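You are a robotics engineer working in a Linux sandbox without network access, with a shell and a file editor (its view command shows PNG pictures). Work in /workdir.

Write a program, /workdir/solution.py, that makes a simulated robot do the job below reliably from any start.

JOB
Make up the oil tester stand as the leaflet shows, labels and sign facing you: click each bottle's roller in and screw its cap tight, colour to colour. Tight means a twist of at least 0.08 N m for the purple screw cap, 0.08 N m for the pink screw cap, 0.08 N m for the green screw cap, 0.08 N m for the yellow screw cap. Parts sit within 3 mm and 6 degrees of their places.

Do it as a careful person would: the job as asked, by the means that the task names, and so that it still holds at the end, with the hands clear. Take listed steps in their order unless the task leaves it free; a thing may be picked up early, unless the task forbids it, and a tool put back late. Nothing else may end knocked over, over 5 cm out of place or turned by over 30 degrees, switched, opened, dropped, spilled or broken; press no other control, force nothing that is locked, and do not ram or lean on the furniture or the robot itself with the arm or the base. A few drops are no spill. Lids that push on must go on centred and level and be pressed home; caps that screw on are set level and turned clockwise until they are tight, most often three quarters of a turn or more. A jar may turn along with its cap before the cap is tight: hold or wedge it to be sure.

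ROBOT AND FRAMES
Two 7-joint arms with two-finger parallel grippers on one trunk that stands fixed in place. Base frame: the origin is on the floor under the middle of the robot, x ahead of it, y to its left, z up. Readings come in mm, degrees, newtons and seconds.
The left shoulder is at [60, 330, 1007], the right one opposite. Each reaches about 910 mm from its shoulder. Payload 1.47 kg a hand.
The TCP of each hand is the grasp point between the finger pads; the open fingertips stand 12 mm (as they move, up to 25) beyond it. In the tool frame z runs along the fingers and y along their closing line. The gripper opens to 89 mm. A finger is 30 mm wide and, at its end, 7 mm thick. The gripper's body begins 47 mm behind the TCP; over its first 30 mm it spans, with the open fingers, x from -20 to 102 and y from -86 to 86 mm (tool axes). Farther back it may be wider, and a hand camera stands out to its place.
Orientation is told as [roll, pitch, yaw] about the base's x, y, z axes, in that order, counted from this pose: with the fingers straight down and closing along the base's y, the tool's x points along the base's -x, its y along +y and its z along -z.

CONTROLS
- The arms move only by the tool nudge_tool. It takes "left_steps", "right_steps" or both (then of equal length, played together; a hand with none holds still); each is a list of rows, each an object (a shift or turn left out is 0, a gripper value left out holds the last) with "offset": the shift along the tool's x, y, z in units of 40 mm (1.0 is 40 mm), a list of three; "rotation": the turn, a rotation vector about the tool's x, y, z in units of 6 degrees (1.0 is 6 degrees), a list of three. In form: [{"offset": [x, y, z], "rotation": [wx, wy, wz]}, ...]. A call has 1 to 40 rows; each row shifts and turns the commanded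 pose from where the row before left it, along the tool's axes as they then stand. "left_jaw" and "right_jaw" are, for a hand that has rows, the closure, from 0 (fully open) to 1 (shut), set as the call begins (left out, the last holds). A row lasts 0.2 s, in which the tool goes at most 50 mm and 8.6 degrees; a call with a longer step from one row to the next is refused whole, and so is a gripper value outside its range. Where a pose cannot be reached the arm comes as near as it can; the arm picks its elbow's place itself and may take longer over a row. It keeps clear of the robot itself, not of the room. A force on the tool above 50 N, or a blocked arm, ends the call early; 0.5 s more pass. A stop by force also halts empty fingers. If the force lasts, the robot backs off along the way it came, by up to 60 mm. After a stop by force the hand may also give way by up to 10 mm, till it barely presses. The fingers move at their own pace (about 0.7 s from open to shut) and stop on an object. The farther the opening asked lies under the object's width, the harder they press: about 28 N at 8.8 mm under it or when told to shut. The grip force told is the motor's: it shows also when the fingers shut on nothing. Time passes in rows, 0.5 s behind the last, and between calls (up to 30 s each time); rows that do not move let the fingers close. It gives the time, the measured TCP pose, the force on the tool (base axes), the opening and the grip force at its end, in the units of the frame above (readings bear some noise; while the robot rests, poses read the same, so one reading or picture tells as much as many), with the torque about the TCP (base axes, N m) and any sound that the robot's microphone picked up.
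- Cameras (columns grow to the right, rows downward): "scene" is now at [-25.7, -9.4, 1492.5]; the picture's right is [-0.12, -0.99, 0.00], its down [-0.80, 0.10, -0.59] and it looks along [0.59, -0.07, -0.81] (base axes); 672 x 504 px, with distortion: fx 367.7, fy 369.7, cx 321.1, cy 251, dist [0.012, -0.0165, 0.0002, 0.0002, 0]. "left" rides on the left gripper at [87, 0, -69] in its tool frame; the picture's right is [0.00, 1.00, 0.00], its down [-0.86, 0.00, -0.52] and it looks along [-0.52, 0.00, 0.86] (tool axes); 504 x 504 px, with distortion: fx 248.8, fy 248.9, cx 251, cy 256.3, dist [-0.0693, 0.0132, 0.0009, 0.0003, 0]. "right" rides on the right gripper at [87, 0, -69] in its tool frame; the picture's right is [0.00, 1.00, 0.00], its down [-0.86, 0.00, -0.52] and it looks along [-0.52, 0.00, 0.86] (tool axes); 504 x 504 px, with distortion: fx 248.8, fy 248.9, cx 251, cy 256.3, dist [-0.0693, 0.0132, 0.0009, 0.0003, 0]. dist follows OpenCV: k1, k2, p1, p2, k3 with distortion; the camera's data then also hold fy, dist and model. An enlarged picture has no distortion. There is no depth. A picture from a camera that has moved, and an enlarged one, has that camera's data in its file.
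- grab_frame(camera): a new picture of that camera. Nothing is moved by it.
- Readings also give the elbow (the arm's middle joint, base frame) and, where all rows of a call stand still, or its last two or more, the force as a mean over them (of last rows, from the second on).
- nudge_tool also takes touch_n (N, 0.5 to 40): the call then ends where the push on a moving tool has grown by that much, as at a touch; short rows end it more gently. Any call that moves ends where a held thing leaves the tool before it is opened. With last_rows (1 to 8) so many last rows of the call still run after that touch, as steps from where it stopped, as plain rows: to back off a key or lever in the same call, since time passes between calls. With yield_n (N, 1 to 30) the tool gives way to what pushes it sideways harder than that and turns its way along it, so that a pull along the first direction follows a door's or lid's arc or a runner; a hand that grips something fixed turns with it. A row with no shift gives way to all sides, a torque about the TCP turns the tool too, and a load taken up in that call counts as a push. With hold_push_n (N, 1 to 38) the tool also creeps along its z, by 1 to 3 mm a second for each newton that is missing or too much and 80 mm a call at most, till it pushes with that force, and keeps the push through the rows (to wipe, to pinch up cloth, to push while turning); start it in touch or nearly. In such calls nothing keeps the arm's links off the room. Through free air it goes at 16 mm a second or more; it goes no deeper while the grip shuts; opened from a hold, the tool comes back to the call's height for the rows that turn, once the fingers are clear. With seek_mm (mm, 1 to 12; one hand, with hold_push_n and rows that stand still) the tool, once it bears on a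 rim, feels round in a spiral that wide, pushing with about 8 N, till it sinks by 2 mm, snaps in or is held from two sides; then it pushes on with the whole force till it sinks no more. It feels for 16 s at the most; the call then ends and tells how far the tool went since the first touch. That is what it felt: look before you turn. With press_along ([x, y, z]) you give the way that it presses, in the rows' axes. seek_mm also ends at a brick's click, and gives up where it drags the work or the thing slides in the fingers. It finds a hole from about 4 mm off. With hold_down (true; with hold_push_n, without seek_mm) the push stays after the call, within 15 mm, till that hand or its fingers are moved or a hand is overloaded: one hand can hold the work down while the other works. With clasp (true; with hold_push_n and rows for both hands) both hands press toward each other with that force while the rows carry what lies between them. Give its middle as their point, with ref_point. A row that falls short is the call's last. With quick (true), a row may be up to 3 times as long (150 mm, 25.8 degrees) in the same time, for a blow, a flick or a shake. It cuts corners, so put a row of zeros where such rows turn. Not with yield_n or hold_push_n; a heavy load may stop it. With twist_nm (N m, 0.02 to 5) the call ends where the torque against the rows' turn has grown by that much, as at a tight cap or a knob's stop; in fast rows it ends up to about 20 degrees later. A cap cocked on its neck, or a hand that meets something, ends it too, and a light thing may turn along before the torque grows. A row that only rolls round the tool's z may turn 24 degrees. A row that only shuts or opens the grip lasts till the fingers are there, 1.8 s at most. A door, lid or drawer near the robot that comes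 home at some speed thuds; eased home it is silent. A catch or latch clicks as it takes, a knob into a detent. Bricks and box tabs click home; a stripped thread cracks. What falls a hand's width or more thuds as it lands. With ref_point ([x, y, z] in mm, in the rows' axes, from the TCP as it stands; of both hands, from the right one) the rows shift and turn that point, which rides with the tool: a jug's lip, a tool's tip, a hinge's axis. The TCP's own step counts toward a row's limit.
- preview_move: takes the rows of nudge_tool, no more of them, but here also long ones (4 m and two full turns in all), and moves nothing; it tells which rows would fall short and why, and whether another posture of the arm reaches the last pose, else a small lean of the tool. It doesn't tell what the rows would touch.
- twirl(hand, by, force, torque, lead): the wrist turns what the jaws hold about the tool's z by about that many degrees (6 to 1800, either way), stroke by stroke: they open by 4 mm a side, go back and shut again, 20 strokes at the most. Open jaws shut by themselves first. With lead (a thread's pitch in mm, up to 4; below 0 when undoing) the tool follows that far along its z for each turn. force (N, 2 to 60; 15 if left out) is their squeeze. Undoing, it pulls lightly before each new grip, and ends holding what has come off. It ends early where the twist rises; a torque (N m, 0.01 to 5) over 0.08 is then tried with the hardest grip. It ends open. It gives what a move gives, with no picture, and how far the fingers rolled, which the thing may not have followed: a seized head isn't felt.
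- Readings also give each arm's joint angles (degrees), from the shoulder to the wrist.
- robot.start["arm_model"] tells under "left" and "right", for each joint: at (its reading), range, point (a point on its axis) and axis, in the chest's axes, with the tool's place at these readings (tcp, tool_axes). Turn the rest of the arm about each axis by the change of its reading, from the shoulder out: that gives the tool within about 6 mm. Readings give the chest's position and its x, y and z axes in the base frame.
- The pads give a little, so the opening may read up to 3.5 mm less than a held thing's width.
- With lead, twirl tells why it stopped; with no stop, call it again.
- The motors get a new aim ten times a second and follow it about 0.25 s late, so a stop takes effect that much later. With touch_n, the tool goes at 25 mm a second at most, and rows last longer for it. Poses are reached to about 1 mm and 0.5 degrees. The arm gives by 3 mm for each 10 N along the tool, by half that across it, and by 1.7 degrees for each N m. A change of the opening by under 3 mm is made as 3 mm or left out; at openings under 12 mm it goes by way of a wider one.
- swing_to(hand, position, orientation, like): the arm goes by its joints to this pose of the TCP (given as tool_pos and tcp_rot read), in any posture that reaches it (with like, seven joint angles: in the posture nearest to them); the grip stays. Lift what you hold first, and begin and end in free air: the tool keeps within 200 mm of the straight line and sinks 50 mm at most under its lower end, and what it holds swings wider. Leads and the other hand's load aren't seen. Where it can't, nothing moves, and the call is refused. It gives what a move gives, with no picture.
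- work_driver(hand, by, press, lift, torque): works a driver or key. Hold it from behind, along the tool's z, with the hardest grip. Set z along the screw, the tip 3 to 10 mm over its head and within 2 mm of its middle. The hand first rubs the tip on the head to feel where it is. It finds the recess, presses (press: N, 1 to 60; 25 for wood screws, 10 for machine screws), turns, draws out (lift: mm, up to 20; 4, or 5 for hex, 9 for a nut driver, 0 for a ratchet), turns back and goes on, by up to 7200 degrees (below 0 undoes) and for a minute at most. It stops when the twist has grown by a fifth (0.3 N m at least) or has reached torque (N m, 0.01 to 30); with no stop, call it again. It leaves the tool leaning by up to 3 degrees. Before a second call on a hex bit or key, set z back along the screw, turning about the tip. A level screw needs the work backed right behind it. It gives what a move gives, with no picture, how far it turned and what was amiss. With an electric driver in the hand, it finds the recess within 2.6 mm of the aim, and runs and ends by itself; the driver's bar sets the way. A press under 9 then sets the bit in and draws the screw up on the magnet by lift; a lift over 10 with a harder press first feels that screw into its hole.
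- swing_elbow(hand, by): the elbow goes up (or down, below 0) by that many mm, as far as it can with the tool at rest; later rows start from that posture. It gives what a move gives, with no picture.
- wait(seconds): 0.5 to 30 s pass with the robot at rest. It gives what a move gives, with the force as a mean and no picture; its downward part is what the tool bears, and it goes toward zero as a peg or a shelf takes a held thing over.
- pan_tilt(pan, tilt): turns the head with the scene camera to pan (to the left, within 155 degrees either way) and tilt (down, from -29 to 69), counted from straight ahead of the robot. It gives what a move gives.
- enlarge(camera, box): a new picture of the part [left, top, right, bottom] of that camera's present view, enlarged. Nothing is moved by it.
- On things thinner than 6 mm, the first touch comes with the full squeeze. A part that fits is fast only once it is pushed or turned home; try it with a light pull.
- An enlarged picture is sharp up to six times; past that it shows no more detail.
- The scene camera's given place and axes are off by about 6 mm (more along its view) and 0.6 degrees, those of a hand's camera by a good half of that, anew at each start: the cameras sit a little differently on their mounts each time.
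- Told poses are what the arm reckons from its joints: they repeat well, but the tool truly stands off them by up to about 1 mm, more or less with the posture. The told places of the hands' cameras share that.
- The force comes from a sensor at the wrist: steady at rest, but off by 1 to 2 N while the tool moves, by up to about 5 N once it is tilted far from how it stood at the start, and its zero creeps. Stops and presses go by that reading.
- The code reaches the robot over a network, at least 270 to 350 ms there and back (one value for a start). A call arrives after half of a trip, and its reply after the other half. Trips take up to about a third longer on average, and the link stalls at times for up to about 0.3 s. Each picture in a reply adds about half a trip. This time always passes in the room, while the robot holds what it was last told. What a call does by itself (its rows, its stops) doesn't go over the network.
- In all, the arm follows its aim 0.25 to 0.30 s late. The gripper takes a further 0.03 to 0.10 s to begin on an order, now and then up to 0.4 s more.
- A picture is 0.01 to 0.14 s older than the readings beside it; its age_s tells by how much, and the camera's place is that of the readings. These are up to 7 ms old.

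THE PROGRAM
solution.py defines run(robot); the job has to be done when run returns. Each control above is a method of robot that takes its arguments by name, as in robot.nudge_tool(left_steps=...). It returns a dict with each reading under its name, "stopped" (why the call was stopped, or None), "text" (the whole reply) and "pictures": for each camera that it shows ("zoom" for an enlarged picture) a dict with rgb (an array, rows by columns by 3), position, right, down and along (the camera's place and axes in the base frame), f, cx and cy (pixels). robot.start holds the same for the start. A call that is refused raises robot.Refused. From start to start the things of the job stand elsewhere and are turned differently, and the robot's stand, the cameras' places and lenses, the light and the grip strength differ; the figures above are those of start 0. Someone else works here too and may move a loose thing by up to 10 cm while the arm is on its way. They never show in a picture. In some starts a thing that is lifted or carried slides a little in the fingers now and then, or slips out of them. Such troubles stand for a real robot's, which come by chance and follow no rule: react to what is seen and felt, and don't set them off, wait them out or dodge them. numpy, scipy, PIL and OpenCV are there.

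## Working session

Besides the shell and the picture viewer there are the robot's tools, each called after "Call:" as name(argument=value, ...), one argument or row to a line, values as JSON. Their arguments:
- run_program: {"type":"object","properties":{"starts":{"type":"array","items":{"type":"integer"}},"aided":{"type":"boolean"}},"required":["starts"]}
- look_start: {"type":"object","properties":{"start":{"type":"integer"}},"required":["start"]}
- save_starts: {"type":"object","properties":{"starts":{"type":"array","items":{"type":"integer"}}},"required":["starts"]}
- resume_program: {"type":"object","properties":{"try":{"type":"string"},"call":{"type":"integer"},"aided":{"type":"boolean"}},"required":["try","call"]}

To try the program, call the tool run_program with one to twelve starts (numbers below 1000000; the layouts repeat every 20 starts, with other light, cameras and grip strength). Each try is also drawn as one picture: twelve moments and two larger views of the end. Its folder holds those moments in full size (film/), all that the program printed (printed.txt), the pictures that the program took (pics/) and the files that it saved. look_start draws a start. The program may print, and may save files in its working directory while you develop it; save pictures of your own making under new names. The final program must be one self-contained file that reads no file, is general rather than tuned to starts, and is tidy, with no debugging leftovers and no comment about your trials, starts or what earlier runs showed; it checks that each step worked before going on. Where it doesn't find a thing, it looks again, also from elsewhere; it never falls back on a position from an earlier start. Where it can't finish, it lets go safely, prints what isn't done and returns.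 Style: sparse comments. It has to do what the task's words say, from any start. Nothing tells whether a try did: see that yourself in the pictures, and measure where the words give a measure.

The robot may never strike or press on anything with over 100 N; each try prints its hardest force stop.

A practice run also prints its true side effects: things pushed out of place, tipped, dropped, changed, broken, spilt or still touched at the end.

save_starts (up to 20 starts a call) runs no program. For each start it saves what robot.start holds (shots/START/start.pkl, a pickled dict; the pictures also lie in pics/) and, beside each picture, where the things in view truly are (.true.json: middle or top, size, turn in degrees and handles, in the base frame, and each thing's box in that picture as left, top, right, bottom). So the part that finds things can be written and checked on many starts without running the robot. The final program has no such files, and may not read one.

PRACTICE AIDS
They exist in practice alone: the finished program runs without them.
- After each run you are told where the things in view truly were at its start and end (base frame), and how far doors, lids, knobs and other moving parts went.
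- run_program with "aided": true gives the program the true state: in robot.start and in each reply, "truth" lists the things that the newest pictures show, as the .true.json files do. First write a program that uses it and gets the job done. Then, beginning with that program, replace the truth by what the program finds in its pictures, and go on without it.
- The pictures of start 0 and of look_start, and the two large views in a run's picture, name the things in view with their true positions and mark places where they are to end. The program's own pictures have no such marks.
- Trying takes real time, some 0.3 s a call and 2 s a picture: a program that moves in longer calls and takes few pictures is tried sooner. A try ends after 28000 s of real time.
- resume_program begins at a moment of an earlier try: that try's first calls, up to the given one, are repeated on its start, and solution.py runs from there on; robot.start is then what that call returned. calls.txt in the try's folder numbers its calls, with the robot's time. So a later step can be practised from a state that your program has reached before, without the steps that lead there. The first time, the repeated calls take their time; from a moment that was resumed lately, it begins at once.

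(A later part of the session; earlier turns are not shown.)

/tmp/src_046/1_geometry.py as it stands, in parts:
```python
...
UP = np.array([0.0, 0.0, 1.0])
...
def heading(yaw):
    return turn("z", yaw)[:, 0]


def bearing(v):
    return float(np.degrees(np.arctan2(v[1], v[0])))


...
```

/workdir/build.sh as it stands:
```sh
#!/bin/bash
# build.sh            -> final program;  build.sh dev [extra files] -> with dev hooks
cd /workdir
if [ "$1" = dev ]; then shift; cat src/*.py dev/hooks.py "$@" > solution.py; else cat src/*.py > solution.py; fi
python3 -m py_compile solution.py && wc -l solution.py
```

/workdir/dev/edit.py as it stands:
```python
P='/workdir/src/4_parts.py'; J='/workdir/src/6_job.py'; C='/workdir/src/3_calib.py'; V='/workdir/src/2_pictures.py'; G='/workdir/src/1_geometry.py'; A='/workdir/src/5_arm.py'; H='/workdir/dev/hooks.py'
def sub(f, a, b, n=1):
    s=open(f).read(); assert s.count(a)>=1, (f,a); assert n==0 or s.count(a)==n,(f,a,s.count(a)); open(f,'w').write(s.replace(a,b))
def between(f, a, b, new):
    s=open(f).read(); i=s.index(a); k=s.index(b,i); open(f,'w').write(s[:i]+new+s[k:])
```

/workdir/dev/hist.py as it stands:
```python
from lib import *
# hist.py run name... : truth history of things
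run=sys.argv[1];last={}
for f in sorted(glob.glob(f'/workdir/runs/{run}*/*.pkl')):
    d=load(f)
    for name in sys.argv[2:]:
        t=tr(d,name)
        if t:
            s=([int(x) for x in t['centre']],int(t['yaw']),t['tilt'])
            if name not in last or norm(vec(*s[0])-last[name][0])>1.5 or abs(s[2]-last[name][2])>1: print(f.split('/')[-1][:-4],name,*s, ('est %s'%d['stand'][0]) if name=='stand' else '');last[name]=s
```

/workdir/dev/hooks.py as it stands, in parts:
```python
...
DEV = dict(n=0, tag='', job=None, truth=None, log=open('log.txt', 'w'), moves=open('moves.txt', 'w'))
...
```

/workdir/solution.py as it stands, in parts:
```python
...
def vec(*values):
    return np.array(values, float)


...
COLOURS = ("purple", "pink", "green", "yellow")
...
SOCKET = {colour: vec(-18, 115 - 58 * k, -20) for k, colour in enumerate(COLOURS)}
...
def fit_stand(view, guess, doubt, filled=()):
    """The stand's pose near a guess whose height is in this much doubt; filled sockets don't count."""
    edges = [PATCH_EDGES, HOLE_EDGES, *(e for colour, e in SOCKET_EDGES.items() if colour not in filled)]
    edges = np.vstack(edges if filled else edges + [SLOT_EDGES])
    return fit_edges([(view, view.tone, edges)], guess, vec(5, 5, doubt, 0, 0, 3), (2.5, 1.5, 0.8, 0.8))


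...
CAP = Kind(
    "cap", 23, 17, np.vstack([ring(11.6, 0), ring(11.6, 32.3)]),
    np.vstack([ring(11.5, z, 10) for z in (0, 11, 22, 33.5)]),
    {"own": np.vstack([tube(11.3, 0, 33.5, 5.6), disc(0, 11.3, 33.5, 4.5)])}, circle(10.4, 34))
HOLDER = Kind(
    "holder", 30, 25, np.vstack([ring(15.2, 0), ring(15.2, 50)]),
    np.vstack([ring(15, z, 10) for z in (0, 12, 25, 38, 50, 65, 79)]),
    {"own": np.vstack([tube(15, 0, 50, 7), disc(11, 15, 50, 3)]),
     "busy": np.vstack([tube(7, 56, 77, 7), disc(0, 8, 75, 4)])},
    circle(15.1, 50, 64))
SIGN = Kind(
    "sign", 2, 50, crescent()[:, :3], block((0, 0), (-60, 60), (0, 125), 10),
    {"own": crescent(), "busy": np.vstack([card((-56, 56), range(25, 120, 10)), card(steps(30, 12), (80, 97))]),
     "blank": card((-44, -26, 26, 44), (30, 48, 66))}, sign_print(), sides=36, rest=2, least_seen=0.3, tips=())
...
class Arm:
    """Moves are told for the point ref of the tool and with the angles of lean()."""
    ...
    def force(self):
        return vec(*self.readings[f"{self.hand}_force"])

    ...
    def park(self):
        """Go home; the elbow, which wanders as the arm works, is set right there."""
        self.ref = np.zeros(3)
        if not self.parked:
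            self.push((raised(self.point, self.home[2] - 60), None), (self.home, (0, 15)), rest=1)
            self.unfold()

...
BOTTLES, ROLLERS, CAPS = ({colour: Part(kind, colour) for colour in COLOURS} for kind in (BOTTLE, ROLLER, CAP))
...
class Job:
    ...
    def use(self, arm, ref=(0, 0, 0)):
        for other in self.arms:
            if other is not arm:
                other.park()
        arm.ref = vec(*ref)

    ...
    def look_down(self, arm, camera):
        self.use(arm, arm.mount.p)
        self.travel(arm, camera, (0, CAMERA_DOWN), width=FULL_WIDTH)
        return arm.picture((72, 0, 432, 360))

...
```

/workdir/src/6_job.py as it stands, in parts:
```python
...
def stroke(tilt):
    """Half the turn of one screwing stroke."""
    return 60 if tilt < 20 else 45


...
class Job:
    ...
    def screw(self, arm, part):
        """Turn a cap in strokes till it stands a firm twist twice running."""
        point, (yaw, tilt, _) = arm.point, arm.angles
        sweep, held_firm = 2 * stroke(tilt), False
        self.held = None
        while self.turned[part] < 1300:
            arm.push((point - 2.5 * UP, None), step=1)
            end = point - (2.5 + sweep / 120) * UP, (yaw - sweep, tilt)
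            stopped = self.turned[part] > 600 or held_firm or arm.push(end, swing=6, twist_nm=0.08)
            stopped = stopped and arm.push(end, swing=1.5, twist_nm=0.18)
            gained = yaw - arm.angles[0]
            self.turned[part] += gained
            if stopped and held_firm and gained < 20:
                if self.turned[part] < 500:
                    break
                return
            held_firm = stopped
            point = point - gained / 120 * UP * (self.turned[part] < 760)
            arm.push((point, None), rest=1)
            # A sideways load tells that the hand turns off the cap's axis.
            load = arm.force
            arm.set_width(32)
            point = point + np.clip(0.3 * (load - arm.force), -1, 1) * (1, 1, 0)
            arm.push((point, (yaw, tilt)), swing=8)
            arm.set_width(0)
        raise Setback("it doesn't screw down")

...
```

```bash
cd /workdir && cp solution.py /tmp/solution_048.py && cp -r src /tmp/src_048 && cat > dev/creep.py <<'E'

# ======== dev: stand creep
import sys
_push = Arm.push
def push(self, *way, **k):
    r = _push(self, *way, **k)
    names = [sys._getframe(i).f_code.co_name for i in (1, 2)]
    if 'screw' in names:
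        print(DEV['tag'], self.hand[0], names[0], np.round(self.point, 2).tolist(), np.round(self.reached, 2).tolist(), np.round(self.angles[:2]).tolist(), self.force.tolist(), self.readings[self.hand + '_torque'], self.width, file=DEV.setdefault('cf', open('creep.txt', 'a')), flush=True)
    return r
Arm.push = push
def gauge(job, tag):
    keep = job.stand; arm = job.arms[0]
    job.use(arm); arm.park()
    v = job.look_down(arm, job.site.p + vec(-100, 50, 255))
    s, _ = fit_stand(v, job.stand, 0, COLOURS)
    DEV.setdefault('g', s)
    d = [s(SOCKET[c]) - DEV['g'](SOCKET[c]) for c in ('purple', 'yellow')]
    DEV.setdefault('gs', []).append('%s %.1f/%.1f,%.1f' % (tag, d[0][0], d[1][0], d[0][1]))
_att = Job.attempt
def attempt(self, part):
    if 'g' not in DEV: gauge(self, '0')
    if part == ROLLERS['purple']: gauge(self, 'B')
    if part == CAPS['purple']: gauge(self, 'R')
    if part.kind in (HOLDER, SIGN) and not DEV.get('whole'):
        self.placed.add(part)
        if part.kind is SIGN: print(' | '.join(DEV['gs'][1:]))
        return
    _att(self, part)
    if part.kind is CAP: gauge(self, part.colour[:2])
Job.attempt = attempt
E
./build.sh dev dev/creep.py
```

```text
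1686 solution.py
```

Call:
run_program(
  starts=[97,94,96,92],
  aided=true,
)

```text
start 97: the program ran to its end; ended at 1518 s after 719 calls; force stops 0; side effects: none; picture: runs/049_start97/film.png
truly, at the start (base frame, mm): calm blend bottle middle [732.0, -200.0, 787.0], turned -76.0 degrees; love blend bottle middle [735.0, -275.0, 787.0], turned -112.0 degrees; luck blend bottle middle [732.0, 220.0, 787.0], turned -99.0 degrees; joy blend bottle middle [735.0, 295.0, 787.0], turned -63.0 degrees; oil sign middle [809.0, 255.0, 813.0], turned -90.0 degrees; scent strip holder middle [802.0, -235.0, 788.0], turned 0.0 degrees; purple roller middle [602.0, 225.0, 764.0], turned 0.0 degrees; purple screw cap middle [665.0, -270.0, 766.0], turned 0.0 degrees; pink roller middle [602.0, -260.0, 764.0], turned 0.0 degrees; pink screw cap middle [665.0, 220.0, 766.0], turned 0.0 degrees; green roller middle [602.0, -205.0, 764.0], turned 0.0 degrees; green screw cap middle [665.0, 290.0, 766.0], turned 0.0 degrees; yellow roller middle [602.0, 280.0, 764.0], turned 0.0 degrees; yellow screw cap middle [665.0, -200.0, 766.0], turned 0.0 degrees; oil work board middle [702.0, 10.0, 753.0], turned -90.0 degrees; tester stand middle [737.0, 10.0, 764.0], turned -90.0 degrees
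truly, at the end (base frame, mm): calm blend bottle middle [721.0, 125.0, 797.0], turned -93.0 degrees; love blend bottle middle [721.0, 67.0, 797.0], turned -92.0 degrees; luck blend bottle middle [721.0, 9.0, 797.0], turned -93.0 degrees; joy blend bottle middle [721.0, -49.0, 797.0], turned -92.0 degrees; oil sign middle [810.0, 255.0, 813.0], turned -90.0 degrees; scent strip holder middle [803.0, -235.0, 788.0], turned 0.0 degrees; purple roller middle [721.0, 125.0, 839.0], turned -112.0 degrees; purple screw cap middle [721.0, 125.0, 839.0], turned 77.0 degrees; pink roller middle [721.0, 67.0, 839.0], turned 29.0 degrees; pink screw cap middle [721.0, 67.0, 839.0], turned 51.0 degrees; green roller middle [721.0, 9.0, 839.0], turned 25.0 degrees; green screw cap middle [721.0, 9.0, 839.0], turned 32.0 degrees; yellow roller middle [721.0, -49.0, 839.0], turned -32.0 degrees; yellow screw cap middle [721.0, -49.0, 839.0], turned 81.0 degrees; moon t-shirt middle [785.0, 531.0, 775.0], its own corners (two of the hem, then the upper outer ends) [[810.0, 471.0, 741.0], [763.0, 522.0, 741.0], [797.0, 635.0, 742.0], [825.0, 555.0, 741.0]], the middle of its top edge [806.0, 547.0, 817.0], 17% lying open; oil work board middle [703.0, 10.0, 753.0], turned -90.0 degrees
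B 0.1/0.0,0.1 | B 0.1/-0.0,-0.1 | R -0.1/-0.0,0.0 | pu 0.7/0.3,0.1 | pi 1.2/0.6,0.3 | gr 1.7/1.0,0.1 | ye 2.7/2.2,0.3
[purple-roller p58: it doesn't sit right i] [pink-cap p94: the grip missed]  end t1517 calls 719 pics 115 real 734

start 94: the program ran to its end; ended at 1410 s after 670 calls; force stops 0; side effects: none; picture: runs/049_start94/film.png
truly, at the start (base frame, mm): calm blend bottle middle [732.0, -200.0, 787.0], turned -76.0 degrees; love blend bottle middle [735.0, -275.0, 787.0], turned -112.0 degrees; luck blend bottle middle [732.0, 220.0, 787.0], turned -99.0 degrees; joy blend bottle middle [735.0, 295.0, 787.0], turned -63.0 degrees; oil sign middle [809.0, 255.0, 813.0], turned -90.0 degrees; scent strip holder middle [802.0, -235.0, 788.0], turned 0.0 degrees; purple roller middle [602.0, 225.0, 764.0], turned 0.0 degrees; purple screw cap middle [665.0, -270.0, 766.0], turned 0.0 degrees; pink roller middle [602.0, -260.0, 764.0], turned 0.0 degrees; pink screw cap middle [665.0, 220.0, 766.0], turned 0.0 degrees; green roller middle [602.0, -205.0, 764.0], turned 0.0 degrees; green screw cap middle [665.0, 290.0, 766.0], turned 0.0 degrees; yellow roller middle [602.0, 280.0, 764.0], turned 0.0 degrees; yellow screw cap middle [665.0, -200.0, 766.0], turned 0.0 degrees; oil work board middle [702.0, 10.0, 753.0], turned -90.0 degrees; tester stand middle [737.0, 10.0, 764.0], turned -90.0 degrees
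truly, at the end (base frame, mm): calm blend bottle middle [721.0, 125.0, 797.0], turned -93.0 degrees; love blend bottle middle [721.0, 67.0, 797.0], turned -92.0 degrees; luck blend bottle middle [721.0, 9.0, 797.0], turned -92.0 degrees; joy blend bottle middle [721.0, -49.0, 797.0], turned -93.0 degrees; oil sign middle [810.0, 255.0, 813.0], turned -90.0 degrees; scent strip holder middle [803.0, -235.0, 788.0], turned 0.0 degrees; purple roller middle [721.0, 125.0, 839.0], turned 69.0 degrees; purple screw cap middle [721.0, 125.0, 839.0], turned 76.0 degrees; pink screw cap middle [721.0, 67.0, 839.0], turned 36.0 degrees; green screw cap middle [721.0, 9.0, 839.0], turned 32.0 degrees; yellow roller middle [721.0, -49.0, 839.0], turned 57.0 degrees; yellow screw cap middle [721.0, -49.0, 839.0], turned 80.0 degrees; moon t-shirt middle [785.0, 531.0, 775.0], its own corners (two of the hem, then the upper outer ends) [[810.0, 471.0, 741.0], [763.0, 522.0, 741.0], [797.0, 635.0, 742.0], [825.0, 555.0, 741.0]], the middle of its top edge [806.0, 547.0, 817.0], 17% lying open; oil work board middle [703.0, 10.0, 753.0], turned -90.0 degrees; tester stand middle [739.0, 10.0, 764.0], turned -90.0 degrees
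B 0.4/0.4,0.2 | R 0.2/0.3,-0.1 | pu 1.6/1.0,0.0 | pi 1.7/1.1,-0.3 | gr 2.0/1.3,-0.6 | ye 2.6/1.9,-0.3
 end t1410 calls 670 pics 109 real 691

start 96: the program ran to its end; ended at 1401 s after 669 calls; force stops 0; side effects: none; picture: runs/049_start96/film.png
truly, at the start (base frame, mm): calm blend bottle middle [732.0, -200.0, 787.0], turned -76.0 degrees; love blend bottle middle [735.0, -275.0, 787.0], turned -112.0 degrees; luck blend bottle middle [732.0, 220.0, 787.0], turned -99.0 degrees; joy blend bottle middle [735.0, 295.0, 787.0], turned -63.0 degrees; oil sign middle [809.0, 255.0, 813.0], turned -90.0 degrees; scent strip holder middle [802.0, -235.0, 788.0], turned 0.0 degrees; purple roller middle [602.0, 225.0, 764.0], turned 0.0 degrees; purple screw cap middle [665.0, -270.0, 766.0], turned 0.0 degrees; pink roller middle [602.0, -260.0, 764.0], turned 0.0 degrees; pink screw cap middle [665.0, 220.0, 766.0], turned 0.0 degrees; green roller middle [602.0, -205.0, 764.0], turned 0.0 degrees; green screw cap middle [665.0, 290.0, 766.0], turned 0.0 degrees; yellow roller middle [602.0, 280.0, 764.0], turned 0.0 degrees; yellow screw cap middle [665.0, -200.0, 766.0], turned 0.0 degrees; door middle [0.0, -672.0, 999.0], turned to 0.0 degrees (shut 0.0, open 100.0); moon t-shirt middle [785.0, 531.0, 775.0], its own corners (two of the hem, then the upper outer ends) [[810.0, 471.0, 741.0], [763.0, 522.0, 741.0], [797.0, 635.0, 742.0], [825.0, 555.0, 741.0]], the middle of its top edge [806.0, 547.0, 817.0], 17% lying open
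truly, at the end (base frame, mm): calm blend bottle middle [721.0, 125.0, 797.0], turned -92.0 degrees; love blend bottle middle [720.0, 67.0, 797.0], turned -92.0 degrees; luck blend bottle middle [720.0, 9.0, 797.0], turned -92.0 degrees; joy blend bottle middle [720.0, -49.0, 797.0], turned -92.0 degrees; oil sign middle [810.0, 255.0, 813.0], turned -90.0 degrees; scent strip holder middle [802.0, -235.0, 788.0], turned 0.0 degrees; purple roller middle [721.0, 125.0, 839.0], turned -44.0 degrees; purple screw cap middle [721.0, 125.0, 839.0], turned 79.0 degrees; pink screw cap middle [720.0, 67.0, 839.0], turned 35.0 degrees; green screw cap middle [720.0, 9.0, 839.0], turned 32.0 degrees; yellow roller middle [720.0, -49.0, 839.0], turned -32.0 degrees; yellow screw cap middle [720.0, -49.0, 839.0], turned 81.0 degrees; moon t-shirt middle [785.0, 531.0, 775.0], its own corners (two of the hem, then the upper outer ends) [[810.0, 471.0, 741.0], [763.0, 522.0, 741.0], [797.0, 635.0, 742.0], [825.0, 555.0, 741.0]], the middle of its top edge [806.0, 547.0, 817.0], 17% lying open; oil work board middle [703.0, 10.0, 753.0], turned -90.0 degrees; tester stand middle [738.0, 10.0, 764.0], turned -90.0 degrees
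truly, parts that move: door turns from 0 (shut) to 100 (open) degrees: 0 at the start, 0 to 0 on the way, 0 at the end
B 0.6/0.3,0.4 | R 0.7/0.4,0.3 | pu 0.5/0.2,0.7 | pi 1.3/0.7,0.4 | gr 1.4/0.8,-0.0 | ye 1.8/1.4,0.2
 end t1400 calls 669 pics 109 real 683

start 92: the program ran to its end; ended at 1353 s after 634 calls; force stops 0; side effects: none; picture: runs/049_start92/film.png
truly, at the start (base frame, mm): calm blend bottle middle [732.0, -200.0, 787.0], turned -76.0 degrees; love blend bottle middle [735.0, -275.0, 787.0], turned -112.0 degrees; luck blend bottle middle [732.0, 220.0, 787.0], turned -99.0 degrees; joy blend bottle middle [735.0, 295.0, 787.0], turned -63.0 degrees; oil sign middle [809.0, 255.0, 813.0], turned -90.0 degrees; scent strip holder middle [802.0, -235.0, 788.0], turned 0.0 degrees; purple roller middle [602.0, 225.0, 764.0], turned 0.0 degrees; purple screw cap middle [665.0, -270.0, 766.0], turned 0.0 degrees; pink roller middle [602.0, -260.0, 764.0], turned 0.0 degrees; pink screw cap middle [665.0, 220.0, 766.0], turned 0.0 degrees; green roller middle [602.0, -205.0, 764.0], turned 0.0 degrees; green screw cap middle [665.0, 290.0, 766.0], turned 0.0 degrees; yellow roller middle [602.0, 280.0, 764.0], turned 0.0 degrees; yellow screw cap middle [665.0, -200.0, 766.0], turned 0.0 degrees; oil work board middle [702.0, 10.0, 753.0], turned -90.0 degrees; tester stand middle [737.0, 10.0, 764.0], turned -90.0 degrees
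truly, at the end (base frame, mm): calm blend bottle middle [721.0, 124.0, 797.0], turned -93.0 degrees; love blend bottle middle [721.0, 66.0, 797.0], turned -92.0 degrees; luck blend bottle middle [721.0, 8.0, 797.0], turned -92.0 degrees; joy blend bottle middle [721.0, -50.0, 797.0], turned -92.0 degrees; oil sign middle [810.0, 255.0, 813.0], turned -90.0 degrees; scent strip holder middle [802.0, -235.0, 788.0], turned 0.0 degrees; purple roller middle [721.0, 124.0, 839.0], turned -5.0 degrees; purple screw cap middle [721.0, 124.0, 839.0], turned 78.0 degrees; pink roller middle [721.0, 66.0, 839.0], turned 29.0 degrees; pink screw cap middle [721.0, 66.0, 839.0], turned 36.0 degrees; green roller middle [721.0, 8.0, 839.0], turned 25.0 degrees; green screw cap middle [721.0, 8.0, 839.0], turned 32.0 degrees; yellow roller middle [721.0, -50.0, 839.0], turned -32.0 degrees; yellow screw cap middle [721.0, -50.0, 839.0], turned 81.0 degrees; moon t-shirt middle [785.0, 531.0, 775.0], its own corners (two of the hem, then the upper outer ends) [[810.0, 471.0, 741.0], [763.0, 522.0, 741.0], [797.0, 635.0, 742.0], [825.0, 555.0, 741.0]], the middle of its top edge [806.0, 547.0, 817.0], 17% lying open; oil work board middle [703.0, 10.0, 753.0], turned -90.0 degrees
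B 0.3/0.3,-0.0 | R 0.0/0.0,0.2 | pu 1.2/0.6,0.1 | pi 2.0/1.2,-0.2 | gr 2.1/1.2,-0.7 | ye 2.4/1.5,-0.7
 end t1353 calls 634 pics 103 real 657
```

```bash
cd /workdir/dev && cat > x4.py <<'E'
import re,sys,numpy as np
np.set_printoptions(precision=1,suppress=True,linewidth=200)
run,caps=sys.argv[1],sys.argv[2:]
for l in open(f'/workdir/runs/{run}/creep.txt'):
    if l.split('-')[0] in caps:
        m=[np.array(eval('['+x+']')) for x in re.findall(r'\[([^\]]*)\]',l)]
        print(l.split()[0][:2],l.split()[1],l.split()[2][:3],m[0],m[1]-m[0],int(m[2][0]),'F',m[3],'T',np.round(m[4][2],2),l.split()[-1])
E
python3 x4.py 049_start92 pink | head -46; python3 x4.py 049_start97 yellow | head -46
```

```text
pi l scr [720.3  66.1 849. ] [0.7 1.  2.5] 38 F [ 0.  -0.1  3.5] T 0.03 22.7
pi l scr [720.3  66.1 848. ] [0.7 1.6 2.5] -82 F [-0.5  1.4  4.5] T -0.04 22.7
pi l scr [720.3  66.1 850.5] [0.7 1.3 0.1] -82 F [0.7 1.7 1.1] T -0.03 22.7
pi l set [720.3  66.1 850.5] [0.1 0.6 0.1] -82 F [1.  0.  0.4] T -0.05 31.6
pi l scr [720.2  66.6 850.5] [ 0.6  1.  -0.2] 38 F [ 1.  -0.5  0.1] T 0.0 31.6
pi l set [720.2  66.6 850.5] [-0.2  0.5  0. ] 38 F [ 0.8 -0.2  0.5] T -0.01 23.2
pi l scr [720.2  66.6 848. ] [-0.1  0.4  2.4] 38 F [0.4 0.3 3.2] T -0.01 23.2
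pi l scr [720.2  66.6 847. ] [0.9 1.4 2.4] -82 F [0.  1.3 4. ] T -0.02 23.2
pi l scr [720.2  66.6 849.5] [ 0.4  1.  -0. ] -82 F [1.3 0.5 1. ] T -0.04 23.2
pi l set [720.2  66.6 849.5] [ 0.5  1.  -0. ] -82 F [ 0.9 -0.2  0.6] T -0.05 32.1
pi l scr [720.3  66.8 849.5] [ 0.3  0.8 -0.3] 38 F [ 1.  -0.4  0.4] T 0.01 32.1
pi l set [720.3  66.8 849.5] [ 0.2  0.3 -0.1] 38 F [ 0.5 -0.1  0.6] T -0.01 23.2
pi l scr [720.3  66.8 847. ] [0.3 0.5 2.3] 38 F [-0.2  0.4  3.5] T -0.01 23.2
pi l scr [720.3  66.8 846. ] [0.1 0.7 2.2] -82 F [0.4 0.7 4.5] T -0.02 23.2
pi l scr [720.3  66.8 848.5] [ 0.   0.7 -0.3] -82 F [0.7 0.1 1.1] T -0.02 23.2
pi l set [720.3  66.8 848.5] [ 0.1  0.7 -0.3] -82 F [0.6 0.  0.6] T -0.03 32.1
pi l scr [720.4  66.8 848.5] [0.6 1.4 0.5] 38 F [0.7 0.3 0.4] T -0.01 32.1
pi l set [720.4  66.8 848.5] [0.4 0.5 0.3] 38 F [0.8 0.1 0.5] T -0.01 22.7
pi l scr [720.4  66.8 846. ] [0.6 0.3 2.7] 38 F [-0.7  0.6  4.1] T 0.02 22.7
pi l scr [720.4  66.8 845. ] [0.4 0.7 2.6] -82 F [-0.4  0.3  4.8] T -0.02 22.7
pi l scr [720.4  66.8 847.5] [0.4 0.8 0.1] -82 F [ 0.9 -0.1  0.8] T -0.03 22.7
pi l set [720.4  66.8 847.5] [0.4 0.8 0.1] -82 F [ 1.  -0.1  0.4] T -0.05 31.6
pi l scr [720.3  66.8 847.5] [-0.   0.9  0.2] 38 F [1.2 0.  0.5] T 0.01 31.6
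pi l set [720.3  66.8 847.5] [-0.   0.9  0.1] 38 F [ 1.  -0.1  0.6] T 0.0 23.2
pi l scr [720.3  66.8 845. ] [0.2 0.7 2.5] 38 F [0.6 0.  3.2] T 0.02 23.2
pi l scr [720.3  66.8 844. ] [0.6 1.1 2.5] -82 F [0.7 0.2 3.5] T -0.03 22.7
pi l scr [720.3  66.8 846.5] [ 0.7  1.1 -0. ] -82 F [ 1.2 -0.3  0.9] T -0.03 22.7
pi l set [720.3  66.8 846.5] [ 0.2  0.5 -0. ] -82 F [0.9 0.  0.6] T -0.04 32.1
pi l scr [720.4  66.7 846.5] [-0.3  1.   0.7] 38 F [1.  0.2 0.3] T -0.01 32.1
pi l set [720.4  66.7 846.5] [-0.5  0.8  0.2] 38 F [1.1 0.3 0.7] T 0.01 23.2
pi l scr [720.4  66.7 844. ] [0.4 0.5 2.8] 38 F [-0.9  0.7  4.4] T 0.02 23.2
pi l scr [721.   67.7 845.8] [0. 0. 0.] -67 F [ 0.5 -0.2  0.8] T -0.06 23.2
pi l scr [720.4  66.7 843. ] [0.6 0.9 2.3] -82 F [-1.1  2.8  5.4] T 0.1 23.2
pi l scr [720.4  66.7 845.5] [ 0.4  0.8 -0.1] -82 F [0.8 2.5 1.4] T 0.12 23.2
pi l set [720.4  66.7 845.5] [ 0.4 -0.  -0. ] -82 F [0.6 0.  0.5] T -0.03 32.1
pi l scr [720.5  67.5 845.5] [-0.2  0.  -0.2] 38 F [0.7 0.1 0.4] T -0.01 32.1
pi l set [720.5  67.5 845.5] [-0.1  0.1  0. ] 38 F [0.8 0.2 0.5] T -0.01 22.7
pi l scr [720.5  67.5 843. ] [0.  0.  2.4] 38 F [-0.5  0.9  4.6] T -0.01 22.7
pi l scr [720.5  67.5 845.4] [0. 0. 0.] 34 F [1.  0.6 1.4] T 0.09 22.7
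pi l scr [720.5  67.5 845.5] [ 0.  -0.  -0.1] 34 F [0.9 0.4 0.7] T 0.09 22.7
pi l set [720.5  67.5 845.5] [ 0. -0.  0.] 34 F [0.9 0.3 0.7] T -0.01 31.6
pi l scr [720.5  67.5 845.5] [ 0.   0.1 -0.1] 38 F [0.9 0.3 0.4] T -0.01 31.6
pi l set [720.5  67.5 845.5] [-0.1  0.   0. ] 38 F [0.7 0.3 0.7] T 0.0 22.7
pi l scr [720.5  67.5 843. ] [ 0.  -0.1  2.4] 38 F [-0.6  0.9  4.4] T 0.01 22.7
pi l scr [720.5  67.4 845.4] [0. 0. 0.] 38 F [0.8 0.1 1.2] T 0.0 22.7
ye r scr [721.8 -48.4 848.5] [-1.1  0.2  2.5] 83 F [-3.3 -0.5  2.9] T 0.01 22.8
ye r scr [721.8 -48.4 847.5] [-1.1  0.6  2.5] -37 F [-3.1 -0.7  2.5] T 0.0 22.8
ye r scr [721.8 -48.4 850. ] [-1.1  0.3  0. ] -37 F [-2.   0.6  0.4] T 0.0 22.8
ye r set [721.8 -48.4 850. ] [-0.2  0.3  0.1] -37 F [ 0.1  0.5 -0.1] T -0.02 31.6
ye r scr [721.1 -48.4 850. ] [-0.6  0.3 -0. ] 83 F [-0.2 -0.1  0. ] T 0.01 31.6
ye r set [721.1 -48.4 850. ] [-0.3 -0.2  0.2] 83 F [-0.5 -0.1  0.2] T 0.0 23.2
ye r scr [721.1 -48.4 847.5] [-0.2 -0.2  2.7] 83 F [-1.8 -0.6  4.2] T 0.0 23.2
ye r scr [721.1 -48.4 846.5] [-0.8  0.2  2.4] -37 F [-2.5 -0.2  3.5] T 0.0 22.8
ye r scr [721.1 -48.4 849. ] [-0.9  0.  -0.1] -37 F [-0.5  0.3  0.7] T 0.0 22.8
ye r set [721.1 -48.4 849. ] [0.1 0.  0.4] -37 F [-0.1  0.1  0.1] T -0.01 32.0
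ye r scr [721.  -48.3 849. ] [-0.3 -0.6 -0.6] 83 F [ 0.1 -0.1 -0.5] T 0.02 32.0
ye r set [721.  -48.3 849. ] [-0.2 -0.7 -0.2] 83 F [-0.1 -0.1 -0.4] T 0.02 23.2
ye r scr [721.  -48.3 846.5] [-0.2 -0.6  2.2] 83 F [-1.  -0.4  2.3] T 0.02 23.2
ye r scr [721.  -48.3 845.5] [-0.8 -0.2  2.1] -37 F [-2.4 -0.1  3.3] T 0.01 23.2
ye r scr [721.  -48.3 848. ] [-0.9 -0.3 -0.3] -37 F [-0.2  0.4  0.3] T -0.01 23.2
ye r set [721.  -48.3 848. ] [ 0.2 -0.4 -0.4] -37 F [ 0.2  0.3 -0.3] T -0.02 32.0
ye r scr [720.9 -48.3 848. ] [-0.4 -0.4  0.2] 83 F [-0.2  0.   0. ] T 0.0 32.0
ye r set [720.9 -48.3 848. ] [-0.5 -0.3 -0. ] 83 F [-0.1 -0.2  0. ] T 0.01 22.8
ye r scr [720.9 -48.3 845.5] [-0.4 -0.3  2.4] 83 F [-0.6 -0.4  2.7] T 0.01 22.8
ye r scr [720.9 -48.3 844.5] [-0.4  0.2  2.6] -37 F [-0.8 -0.5  2.8] T 0.02 22.8
ye r scr [720.9 -48.3 847. ] [-0.4  0.1  0.1] -37 F [ 0.1 -0.3  0.5] T 0.01 22.8
ye r set [720.9 -48.3 847. ] [-0.4  0.2  0.2] -37 F [ 0.  -0.2 -0.1] T 0.0 31.6
ye r scr [720.9 -48.3 847. ] [-0.2 -0.2 -0.2] 83 F [0.6 0.2 0. ] T 0.03 31.6
ye r set [720.9 -48.3 847. ] [-0.3 -0.1  0.1] 83 F [0.  0.  0.2] T 0.01 22.8
ye r scr [720.9 -48.3 844.5] [-0.1 -0.1  2.6] 83 F [-1.4 -0.5  4. ] T 0.02 22.8
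ye r scr [720.9 -48.3 843.5] [-0.1  0.3  2.6] -37 F [-1.   0.1  4.4] T 0.0 22.8
ye r scr [720.9 -48.3 846. ] [-0.2  0.1  0.2] -37 F [0.5 0.4 0.6] T -0.01 22.8
ye r set [720.9 -48.3 846. ] [-0.2  0.   0.1] -37 F [0.5 0.1 0.2] T -0.02 32.0
ye r scr [720.9 -48.2 846. ] [-0.1 -0.6  0. ] 83 F [ 0.1  0.1 -0.2] T 0.0 32.0
ye r set [720.9 -48.2 846. ] [-0.  -0.5  0. ] 83 F [0.1 0.  0. ] T 0.01 23.2
ye r scr [720.9 -48.2 843.5] [-0.1 -0.5  2.4] 83 F [-0.6 -0.4  2.8] T 0.02 23.2
ye r scr [720.1 -48.6 845.1] [0. 0. 0.] -23 F [-1.  -0.2  0.4] T -0.01 23.2
ye r scr [720.9 -48.2 842.5] [-0.6  0.2  2.4] -37 F [-2.6 -0.9  3.9] T 0.11 23.2
ye r scr [720.9 -48.2 845. ] [-0.7  0.1 -0.1] -37 F [-2.2 -0.5  1.2] T 0.1 23.2
ye r set [720.9 -48.2 845. ] [ 0.2 -0.  -0.2] -37 F [ 0.   0.1 -0.3] T 0.0 32.0
ye r scr [720.3 -48.4 845. ] [ 0.2  0.6 -0.6] 83 F [ 0.   0.2 -0.2] T 0.01 32.0
ye r set [720.3 -48.4 845. ] [ 0.4 -0.   0.1] 83 F [-0.1  0.1 -0.2] T 0.02 22.8
ye r scr [720.3 -48.4 842.5] [ 0.4 -0.   2.6] 83 F [-1.3 -0.5  3.8] T 0.03 22.8
ye r scr [720.7 -48.5 845.1] [0. 0. 0.] 79 F [0.1 0.1 1.1] T 0.13 22.8
ye r scr [720.3 -48.4 845. ] [0.4 0.  0.1] 79 F [0.1 0.1 0.5] T 0.12 22.8
ye r set [720.3 -48.4 845. ] [0.4 0.  0.1] 79 F [0.1 0.3 0.3] T 0.01 31.6
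ye r scr [720.3 -48.5 845. ] [-0.1  0.2 -0.2] 83 F [0.2 0.4 0. ] T 0.02 31.6
ye r set [720.3 -48.5 845. ] [0.5 0.  0.5] 83 F [ 0.5 -0.1  0.9] T 0.02 22.8
ye r scr [720.3 -48.5 842.5] [0.6 0.1 2.9] 83 F [-1.1 -0.8  4.3] T 0.04 22.8
ye r scr [720.8 -48.4 845.4] [0. 0. 0.] 82 F [ 0.2 -0.4  1.8] T 0.02 22.8
```

```bash
cd /workdir/dev && cat > x5.py <<'E'
import re,sys,glob,numpy as np,collections
np.set_printoptions(precision=2,suppress=True,linewidth=200)
S=collections.defaultdict(list)
for f in sorted(glob.glob(f'/workdir/runs/{sys.argv[1]}_*/creep.txt')):
    R=[]
    for l in open(f):
        m=[np.array(eval('['+x+']')) for x in re.findall(r'\[([^\]]*)\]',l)]
        R.append((l.split()[0],l.split()[1],l.split()[2][:3],*m,float(l.split()[-1])))
    for k in range(2,len(R)-4):
        if R[k][2]=='set' and R[k][-1]<25 and R[k+4][2]=='set' and R[k+4][0]==R[k][0] and R[k+2][5][0]<R[k][5][0]-60:
            z0,z1=R[k-1][6],R[k+4][6]
            S[R[k][0][:2],R[k][1]].append([R[k][6]-z0,R[k+1][6]-z0,R[k+2][6]-z1,R[k+3][6]-z1])
for k,v in S.items():
    v=np.array(v);print(k,len(v),*['%s %s'%(n,v[:,i].mean(0)) for i,n in enumerate(('shut','pressed','turned','eased'))],'sd',v[:,2].std(0))
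E
python3 x5.py 049
```

```text
('pu', 'r') 18 shut [ 0.02 -0.07  0.11] pressed [-0.69 -0.35  3.01] turned [-0.36 -0.55  3.53] eased [ 0.34 -0.07  0.94] sd [1.03 0.53 0.42]
('pi', 'l') 16 shut [-0.04  0.02  0.15] pressed [-1.05  0.43  3.29] turned [-0.52  0.54  3.93] eased [0.44 0.28 0.83] sd [0.48 0.68 0.49]
('gr', 'l') 16 shut [ 0.02 -0.06  0.19] pressed [-0.63  0.23  3.11] turned [-0.04  0.66  3.51] eased [0.64 0.38 1.05] sd [0.76 0.56 0.56]
('ye', 'r') 16 shut [ 0.04 -0.03  0.16] pressed [-0.86 -0.47  3.28] turned [-0.89 -0.24  3.3 ] eased [0.18 0.36 0.47] sd [0.91 0.48 0.47]
```

```bash
cd /workdir/dev && python3 - <<'E'
from edit import *
sub(J,'''        sweep, held_firm = 2 * stroke(tilt), False
        self.held = None
        while self.turned[part] < 1300:
            arm.push((point - 2.5 * UP, None), step=1)
            end = point - (2.5 + sweep / 120) * UP, (yaw - sweep, tilt)
''','''        sweep, held_firm = 2 * stroke(tilt), False
        # The arm gives outward as it presses down, which would shove the stand.
        press = -2.5 * UP - 0.8 * heading(bearing(point - arm.shoulder))
        self.held = None
        while self.turned[part] < 1300:
            arm.push((point + press, None), step=1)
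            end = point + press - sweep / 120 * UP, (yaw - sweep, tilt)
''')
E
cd .. && ./build.sh dev dev/creep.py
```

```text
1688 solution.py
```

Call:
run_program(
  starts=[97,94,96,92],
  aided=true,
)

```text
start 97: the program ran to its end; ended at 1687 s after 844 calls; force stops 0; side effects: none; picture: runs/050_start97/film.png
truly, at the start (base frame, mm): calm blend bottle middle [732.0, -200.0, 787.0], turned -76.0 degrees; love blend bottle middle [735.0, -275.0, 787.0], turned -112.0 degrees; luck blend bottle middle [732.0, 220.0, 787.0], turned -99.0 degrees; joy blend bottle middle [735.0, 295.0, 787.0], turned -63.0 degrees; oil sign middle [809.0, 255.0, 813.0], turned -90.0 degrees; scent strip holder middle [802.0, -235.0, 788.0], turned 0.0 degrees; purple roller middle [602.0, 225.0, 764.0], turned 0.0 degrees; purple screw cap middle [665.0, -270.0, 766.0], turned 0.0 degrees; pink roller middle [602.0, -260.0, 764.0], turned 0.0 degrees; pink screw cap middle [665.0, 220.0, 766.0], turned 0.0 degrees; green roller middle [602.0, -205.0, 764.0], turned 0.0 degrees; green screw cap middle [665.0, 290.0, 766.0], turned 0.0 degrees; yellow roller middle [602.0, 280.0, 764.0], turned 0.0 degrees; yellow screw cap middle [665.0, -200.0, 766.0], turned 0.0 degrees; oil work board middle [702.0, 10.0, 753.0], turned -90.0 degrees; tester stand middle [737.0, 10.0, 764.0], turned -90.0 degrees
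truly, at the end (base frame, mm): calm blend bottle middle [720.0, 125.0, 797.0], turned -93.0 degrees; love blend bottle middle [720.0, 67.0, 797.0], turned -92.0 degrees; luck blend bottle middle [720.0, 9.0, 797.0], turned -92.0 degrees; joy blend bottle middle [720.0, -49.0, 797.0], turned -93.0 degrees; oil sign middle [810.0, 255.0, 813.0], turned -90.0 degrees; scent strip holder middle [802.0, -235.0, 788.0], turned 0.0 degrees; purple roller middle [720.0, 125.0, 839.0], turned -5.0 degrees; purple screw cap middle [720.0, 125.0, 839.0], turned 77.0 degrees; pink roller middle [720.0, 67.0, 839.0], turned 28.0 degrees; pink screw cap middle [720.0, 67.0, 839.0], turned 35.0 degrees; green roller middle [720.0, 9.0, 839.0], turned 25.0 degrees; green screw cap middle [720.0, 9.0, 839.0], turned 31.0 degrees; yellow roller middle [720.0, -49.0, 839.0], turned -47.0 degrees; yellow screw cap middle [720.0, -49.0, 839.0], turned 81.0 degrees; moon t-shirt middle [785.0, 531.0, 775.0], its own corners (two of the hem, then the upper outer ends) [[810.0, 471.0, 741.0], [763.0, 522.0, 741.0], [797.0, 635.0, 742.0], [825.0, 555.0, 741.0]], the middle of its top edge [806.0, 547.0, 817.0], 17% lying open; oil work board middle [702.0, 10.0, 753.0], turned -90.0 degrees
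B 0.3/0.3,0.1 | R 0.6/0.4,0.0 | pu 0.9/0.7,0.3 | pi 0.8/0.4,0.3 | gr 1.1/0.7,0.1 | ye 1.0/0.4,0.2
[yellow-bottle p62: it won't go in]  end t1687 calls 844 pics 130 real 880

start 94: the program ran to its end; ended at 1488 s after 701 calls; force stops 0; side effects: none; picture: runs/050_start94/film.png
truly, at the start (base frame, mm): calm blend bottle middle [732.0, -200.0, 787.0], turned -76.0 degrees; love blend bottle middle [735.0, -275.0, 787.0], turned -112.0 degrees; luck blend bottle middle [732.0, 220.0, 787.0], turned -99.0 degrees; joy blend bottle middle [735.0, 295.0, 787.0], turned -63.0 degrees; oil sign middle [809.0, 255.0, 813.0], turned -90.0 degrees; scent strip holder middle [802.0, -235.0, 788.0], turned 0.0 degrees; purple roller middle [602.0, 225.0, 764.0], turned 0.0 degrees; purple screw cap middle [665.0, -270.0, 766.0], turned 0.0 degrees; pink roller middle [602.0, -260.0, 764.0], turned 0.0 degrees; pink screw cap middle [665.0, 220.0, 766.0], turned 0.0 degrees; green roller middle [602.0, -205.0, 764.0], turned 0.0 degrees; green screw cap middle [665.0, 290.0, 766.0], turned 0.0 degrees; yellow roller middle [602.0, 280.0, 764.0], turned 0.0 degrees; yellow screw cap middle [665.0, -200.0, 766.0], turned 0.0 degrees; oil work board middle [702.0, 10.0, 753.0], turned -90.0 degrees; tester stand middle [737.0, 10.0, 764.0], turned -90.0 degrees
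truly, at the end (base frame, mm): calm blend bottle middle [720.0, 124.0, 797.0], turned -92.0 degrees; love blend bottle middle [719.0, 66.0, 797.0], turned -92.0 degrees; luck blend bottle middle [720.0, 9.0, 797.0], turned -92.0 degrees; joy blend bottle middle [720.0, -49.0, 797.0], turned -93.0 degrees; oil sign middle [810.0, 255.0, 813.0], turned -90.0 degrees; scent strip holder middle [802.0, -235.0, 788.0], turned 0.0 degrees; purple roller middle [720.0, 124.0, 839.0], turned -4.0 degrees; purple screw cap middle [720.0, 124.0, 839.0], turned 77.0 degrees; pink screw cap middle [719.0, 66.0, 839.0], turned 36.0 degrees; green screw cap middle [720.0, 9.0, 839.0], turned 32.0 degrees; yellow roller middle [720.0, -49.0, 839.0], turned 57.0 degrees; yellow screw cap middle [720.0, -49.0, 839.0], turned 80.0 degrees; moon t-shirt middle [785.0, 531.0, 775.0], its own corners (two of the hem, then the upper outer ends) [[810.0, 471.0, 741.0], [763.0, 522.0, 741.0], [797.0, 635.0, 742.0], [825.0, 555.0, 741.0]], the middle of its top edge [806.0, 547.0, 817.0], 17% lying open; oil work board middle [702.0, 10.0, 753.0], turned -90.0 degrees; tester stand middle [738.0, 10.0, 764.0], turned -90.0 degrees
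B 0.3/0.3,0.1 | R 0.1/0.1,-0.1 | pu 0.4/0.2,-0.1 | pi 0.3/0.1,-0.2 | gr 0.4/0.1,-0.3 | ye 0.8/0.5,-0.4
[green-cap p97: it doesn't sit right i]  end t1488 calls 701 pics 115 real 759

start 96: the program ran to its end; ended at 1361 s after 642 calls; force stops 0; side effects: none; picture: runs/050_start96/film.png
truly, at the start (base frame, mm): calm blend bottle middle [732.0, -200.0, 787.0], turned -76.0 degrees; love blend bottle middle [735.0, -275.0, 787.0], turned -112.0 degrees; luck blend bottle middle [732.0, 220.0, 787.0], turned -99.0 degrees; joy blend bottle middle [735.0, 295.0, 787.0], turned -63.0 degrees; oil sign middle [809.0, 255.0, 813.0], turned -90.0 degrees; scent strip holder middle [802.0, -235.0, 788.0], turned 0.0 degrees; purple roller middle [602.0, 225.0, 764.0], turned 0.0 degrees; purple screw cap middle [665.0, -270.0, 766.0], turned 0.0 degrees; pink roller middle [602.0, -260.0, 764.0], turned 0.0 degrees; pink screw cap middle [665.0, 220.0, 766.0], turned 0.0 degrees; green roller middle [602.0, -205.0, 764.0], turned 0.0 degrees; green screw cap middle [665.0, 290.0, 766.0], turned 0.0 degrees; yellow roller middle [602.0, 280.0, 764.0], turned 0.0 degrees; yellow screw cap middle [665.0, -200.0, 766.0], turned 0.0 degrees; door middle [0.0, -672.0, 999.0], turned to 0.0 degrees (shut 0.0, open 100.0); moon t-shirt middle [785.0, 531.0, 775.0], its own corners (two of the hem, then the upper outer ends) [[810.0, 471.0, 741.0], [763.0, 522.0, 741.0], [797.0, 635.0, 742.0], [825.0, 555.0, 741.0]], the middle of its top edge [806.0, 547.0, 817.0], 17% lying open
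truly, at the end (base frame, mm): calm blend bottle middle [718.0, 124.0, 797.0], turned -92.0 degrees; love blend bottle middle [718.0, 66.0, 797.0], turned -93.0 degrees; luck blend bottle middle [718.0, 8.0, 797.0], turned -93.0 degrees; joy blend bottle middle [718.0, -50.0, 797.0], turned -93.0 degrees; oil sign middle [809.0, 255.0, 813.0], turned -90.0 degrees; scent strip holder middle [802.0, -235.0, 788.0], turned 0.0 degrees; purple roller middle [718.0, 124.0, 839.0], turned -20.0 degrees; purple screw cap middle [718.0, 124.0, 839.0], turned 78.0 degrees; pink screw cap middle [718.0, 66.0, 839.0], turned 36.0 degrees; green screw cap middle [718.0, 8.0, 839.0], turned 31.0 degrees; yellow roller middle [718.0, -50.0, 839.0], turned -32.0 degrees; yellow screw cap middle [718.0, -50.0, 839.0], turned 81.0 degrees; moon t-shirt middle [785.0, 531.0, 775.0], its own corners (two of the hem, then the upper outer ends) [[810.0, 471.0, 741.0], [763.0, 522.0, 741.0], [797.0, 635.0, 742.0], [825.0, 555.0, 741.0]], the middle of its top edge [806.0, 547.0, 817.0], 17% lying open; oil work board middle [702.0, 10.0, 753.0], turned -90.0 degrees; tester stand middle [736.0, 9.0, 764.0], turned -90.0 degrees
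truly, parts that move: door turns from 0 (shut) to 100 (open) degrees: 0 at the start, 0 to 0 on the way, 0 at the end
B 0.6/0.3,-0.1 | R 0.7/0.4,0.1 | pu -0.5/-0.3,-0.4 | pi -0.6/-0.4,-0.8 | gr -0.5/-0.5,-1.0 | ye -0.6/-0.7,-1.3
 end t1361 calls 642 pics 106 real 665

start 92: the program ran to its end; ended at 1401 s after 659 calls; force stops 0; side effects: none; picture: runs/050_start92/film.png
truly, at the start (base frame, mm): calm blend bottle middle [732.0, -200.0, 787.0], turned -76.0 degrees; love blend bottle middle [735.0, -275.0, 787.0], turned -112.0 degrees; luck blend bottle middle [732.0, 220.0, 787.0], turned -99.0 degrees; joy blend bottle middle [735.0, 295.0, 787.0], turned -63.0 degrees; oil sign middle [809.0, 255.0, 813.0], turned -90.0 degrees; scent strip holder middle [802.0, -235.0, 788.0], turned 0.0 degrees; purple roller middle [602.0, 225.0, 764.0], turned 0.0 degrees; purple screw cap middle [665.0, -270.0, 766.0], turned 0.0 degrees; pink roller middle [602.0, -260.0, 764.0], turned 0.0 degrees; pink screw cap middle [665.0, 220.0, 766.0], turned 0.0 degrees; green roller middle [602.0, -205.0, 764.0], turned 0.0 degrees; green screw cap middle [665.0, 290.0, 766.0], turned 0.0 degrees; yellow roller middle [602.0, 280.0, 764.0], turned 0.0 degrees; yellow screw cap middle [665.0, -200.0, 766.0], turned 0.0 degrees; oil work board middle [702.0, 10.0, 753.0], turned -90.0 degrees; tester stand middle [737.0, 10.0, 764.0], turned -90.0 degrees
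truly, at the end (base frame, mm): calm blend bottle middle [721.0, 124.0, 797.0], turned -93.0 degrees; love blend bottle middle [720.0, 66.0, 797.0], turned -93.0 degrees; luck blend bottle middle [720.0, 8.0, 797.0], turned -93.0 degrees; joy blend bottle middle [720.0, -50.0, 797.0], turned -92.0 degrees; oil sign middle [810.0, 255.0, 813.0], turned -90.0 degrees; scent strip holder middle [802.0, -235.0, 788.0], turned 0.0 degrees; purple roller middle [721.0, 124.0, 839.0], turned -20.0 degrees; purple screw cap middle [721.0, 124.0, 839.0], turned 77.0 degrees; pink roller middle [720.0, 66.0, 839.0], turned 27.0 degrees; pink screw cap middle [720.0, 66.0, 839.0], turned 35.0 degrees; green roller middle [720.0, 8.0, 839.0], turned 25.0 degrees; green screw cap middle [720.0, 8.0, 839.0], turned 32.0 degrees; yellow roller middle [720.0, -50.0, 839.0], turned -32.0 degrees; yellow screw cap middle [720.0, -50.0, 839.0], turned 81.0 degrees; moon t-shirt middle [785.0, 531.0, 775.0], its own corners (two of the hem, then the upper outer ends) [[810.0, 471.0, 741.0], [763.0, 522.0, 741.0], [797.0, 635.0, 742.0], [825.0, 555.0, 741.0]], the middle of its top edge [806.0, 547.0, 817.0], 17% lying open; oil work board middle [702.0, 10.0, 753.0], turned -90.0 degrees
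B 0.2/0.1,0.3 | R 0.4/0.4,0.2 | pu 1.1/0.5,-0.2 | pi -5.8/-1.6,0.2 | gr 1.5/0.9,-0.7 | ye 1.7/0.9,-0.8
 end t1401 calls 659 pics 106 real 701
```

```bash
cd /workdir/dev && python3 x5.py 050; awk '/== yellow bottle/{f=1} /== purple roller/{f=0} f' ../runs/050_start97/log.txt | grep -v "^$" | cut -c1-118 | head -50; python3 hist.py 050_start97 joy | tail -12
```

```text
('pu', 'r') 19 shut [-0.03 -0.03  0.31] pressed [0.07 0.21 3.2 ] turned [0.29 0.24 3.37] eased [ 0.23 -0.05  1.09] sd [0.81 0.54 0.41]
('pi', 'l') 16 shut [0.19 0.11 0.23] pressed [0.07 0.17 3.04] turned [0.14 0.29 3.77] eased [0.54 0.22 0.99] sd [0.7  0.63 0.6 ]
('gr', 'l') 16 shut [-0.09 -0.01 -0.  ] pressed [-0.16 -0.16  2.83] turned [0.26 0.34 3.68] eased [0.05 0.49 0.93] sd [0.6  0.51 0.39]
('ye', 'r') 15 shut [ 0.07 -0.12  0.12] pressed [ 0.05 -0.43  3.12] turned [0.1  0.29 3.61] eased [0.39 0.27 0.97] sd [0.96 0.69 0.81]
== yellow bottle t 285.6 stand P[737.5   9.6 777.8] yaw-0.0 axis[ 0.   0.  57.3]
  survey c147 p42 {Part(kind=Kind(name='bottle', width=26, middle=36, outline=array([[-12.8, -12.8,   1. ],
       [-12.8, -12.8,  59.5],
       [-12.8,  12.8,   1. ],
       [-12.8,  12.8,  59.5],
       [ 12.8, -12.8,   1. ],
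       [ 12.8, -12.8,  59.5],
       [ 12.8,  12.8,   1. ],
       [ 12.8,  12.8,  59.5],
       [  8. ,   0. ,  76. ],
       [  7.4,   3.1,  76. ],
       [  5.7,   5.7,  76. ],
       [  3.1,   7.4,  76. ],
       [  0. ,   8. ,  76. ],
       [ -3.1,   7.4,  76. ],
       [ -5.7,   5.7,  76. ],
       [ -7.4,   3.1,  76. ],
       [ -8. ,   0. ,  76. ],
       [ -7.4,  -3.1,  76. ],
       [ -5.7,  -5.7,  76. ],
       [ -3.1,  -7.4,  76. ],
       [ -0. ,  -8. ,  76. ],
       [  3.1,  -7.4,  76. ],
       [  5.7,  -5.7,  76. ],
       [  7.4,  -3.1,  76. ]]), body=array([[-13. , -13. ,   0. ],
       [-13. , -13. ,   8.9],
       [-13. , -13. ,  17.7],
       [-13. , -13. ,  26.6],
       [-13. , -13. ,  35.4],
       [-13. , -13. ,  44.3],
       [-13. , -13. ,  53.1],
       [-13. , -13. ,  62. ],
       [-13. ,  -4.3,   0. ],
       [-13. ,  -4.3,   8.9],
       [-13. ,  -4.3,  17.7],
       [-13. ,  -4.3,  26.6],
       [-13. ,  -4.3,  35.4],
       [-13. ,  -4.3,  44.3],
       [-13. ,  -4.3,  53.1],
       [-13. ,  -4.3,  62. ],
       [-13. ,   4.3,   0. ],
       [-13. ,   4.3,   8.9],
       [-13. ,   4.3,  17.7],
       [-13. ,   4.3,  26.6],
       [-13. ,   4.3,  35.4],
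       [-13. ,   4.3,  44.3],
       [-13. ,   4.3,  53.1],
       [-13. ,   4.3,  62. ],
       [-13. ,  13. ,   0. ],
       [-13. ,  13. ,   8.9],
049_yellow-bottle_check_hold joy [724, -49, 817] -89 9 
050_yellow-bottle_check_hold joy [723, -47, 817] -89 9 
051_yellow-bottle_check_hold joy [721, -49, 816] -89 9 
055_yellow-bottle_check_hold joy [724, -49, 817] -89 9 
056_yellow-bottle_check_hold joy [723, -47, 817] -90 7 
057_yellow-bottle_check_hold joy [721, -47, 817] -90 7 
059_yellow-bottle_check_hold joy [719, -49, 816] -90 7 
060_yellow-bottle_check_hold joy [720, -52, 816] -90 6 
061_yellow-bottle_check_hold joy [722, -51, 817] -90 5 
063_yellow-bottle_survey joy [740, 298, 787] -61 0 
067_yellow-bottle_check_hold joy [686, -50, 845] -90 0 
069_yellow-bottle_inspect joy [720, -49, 797] -90 0 
```

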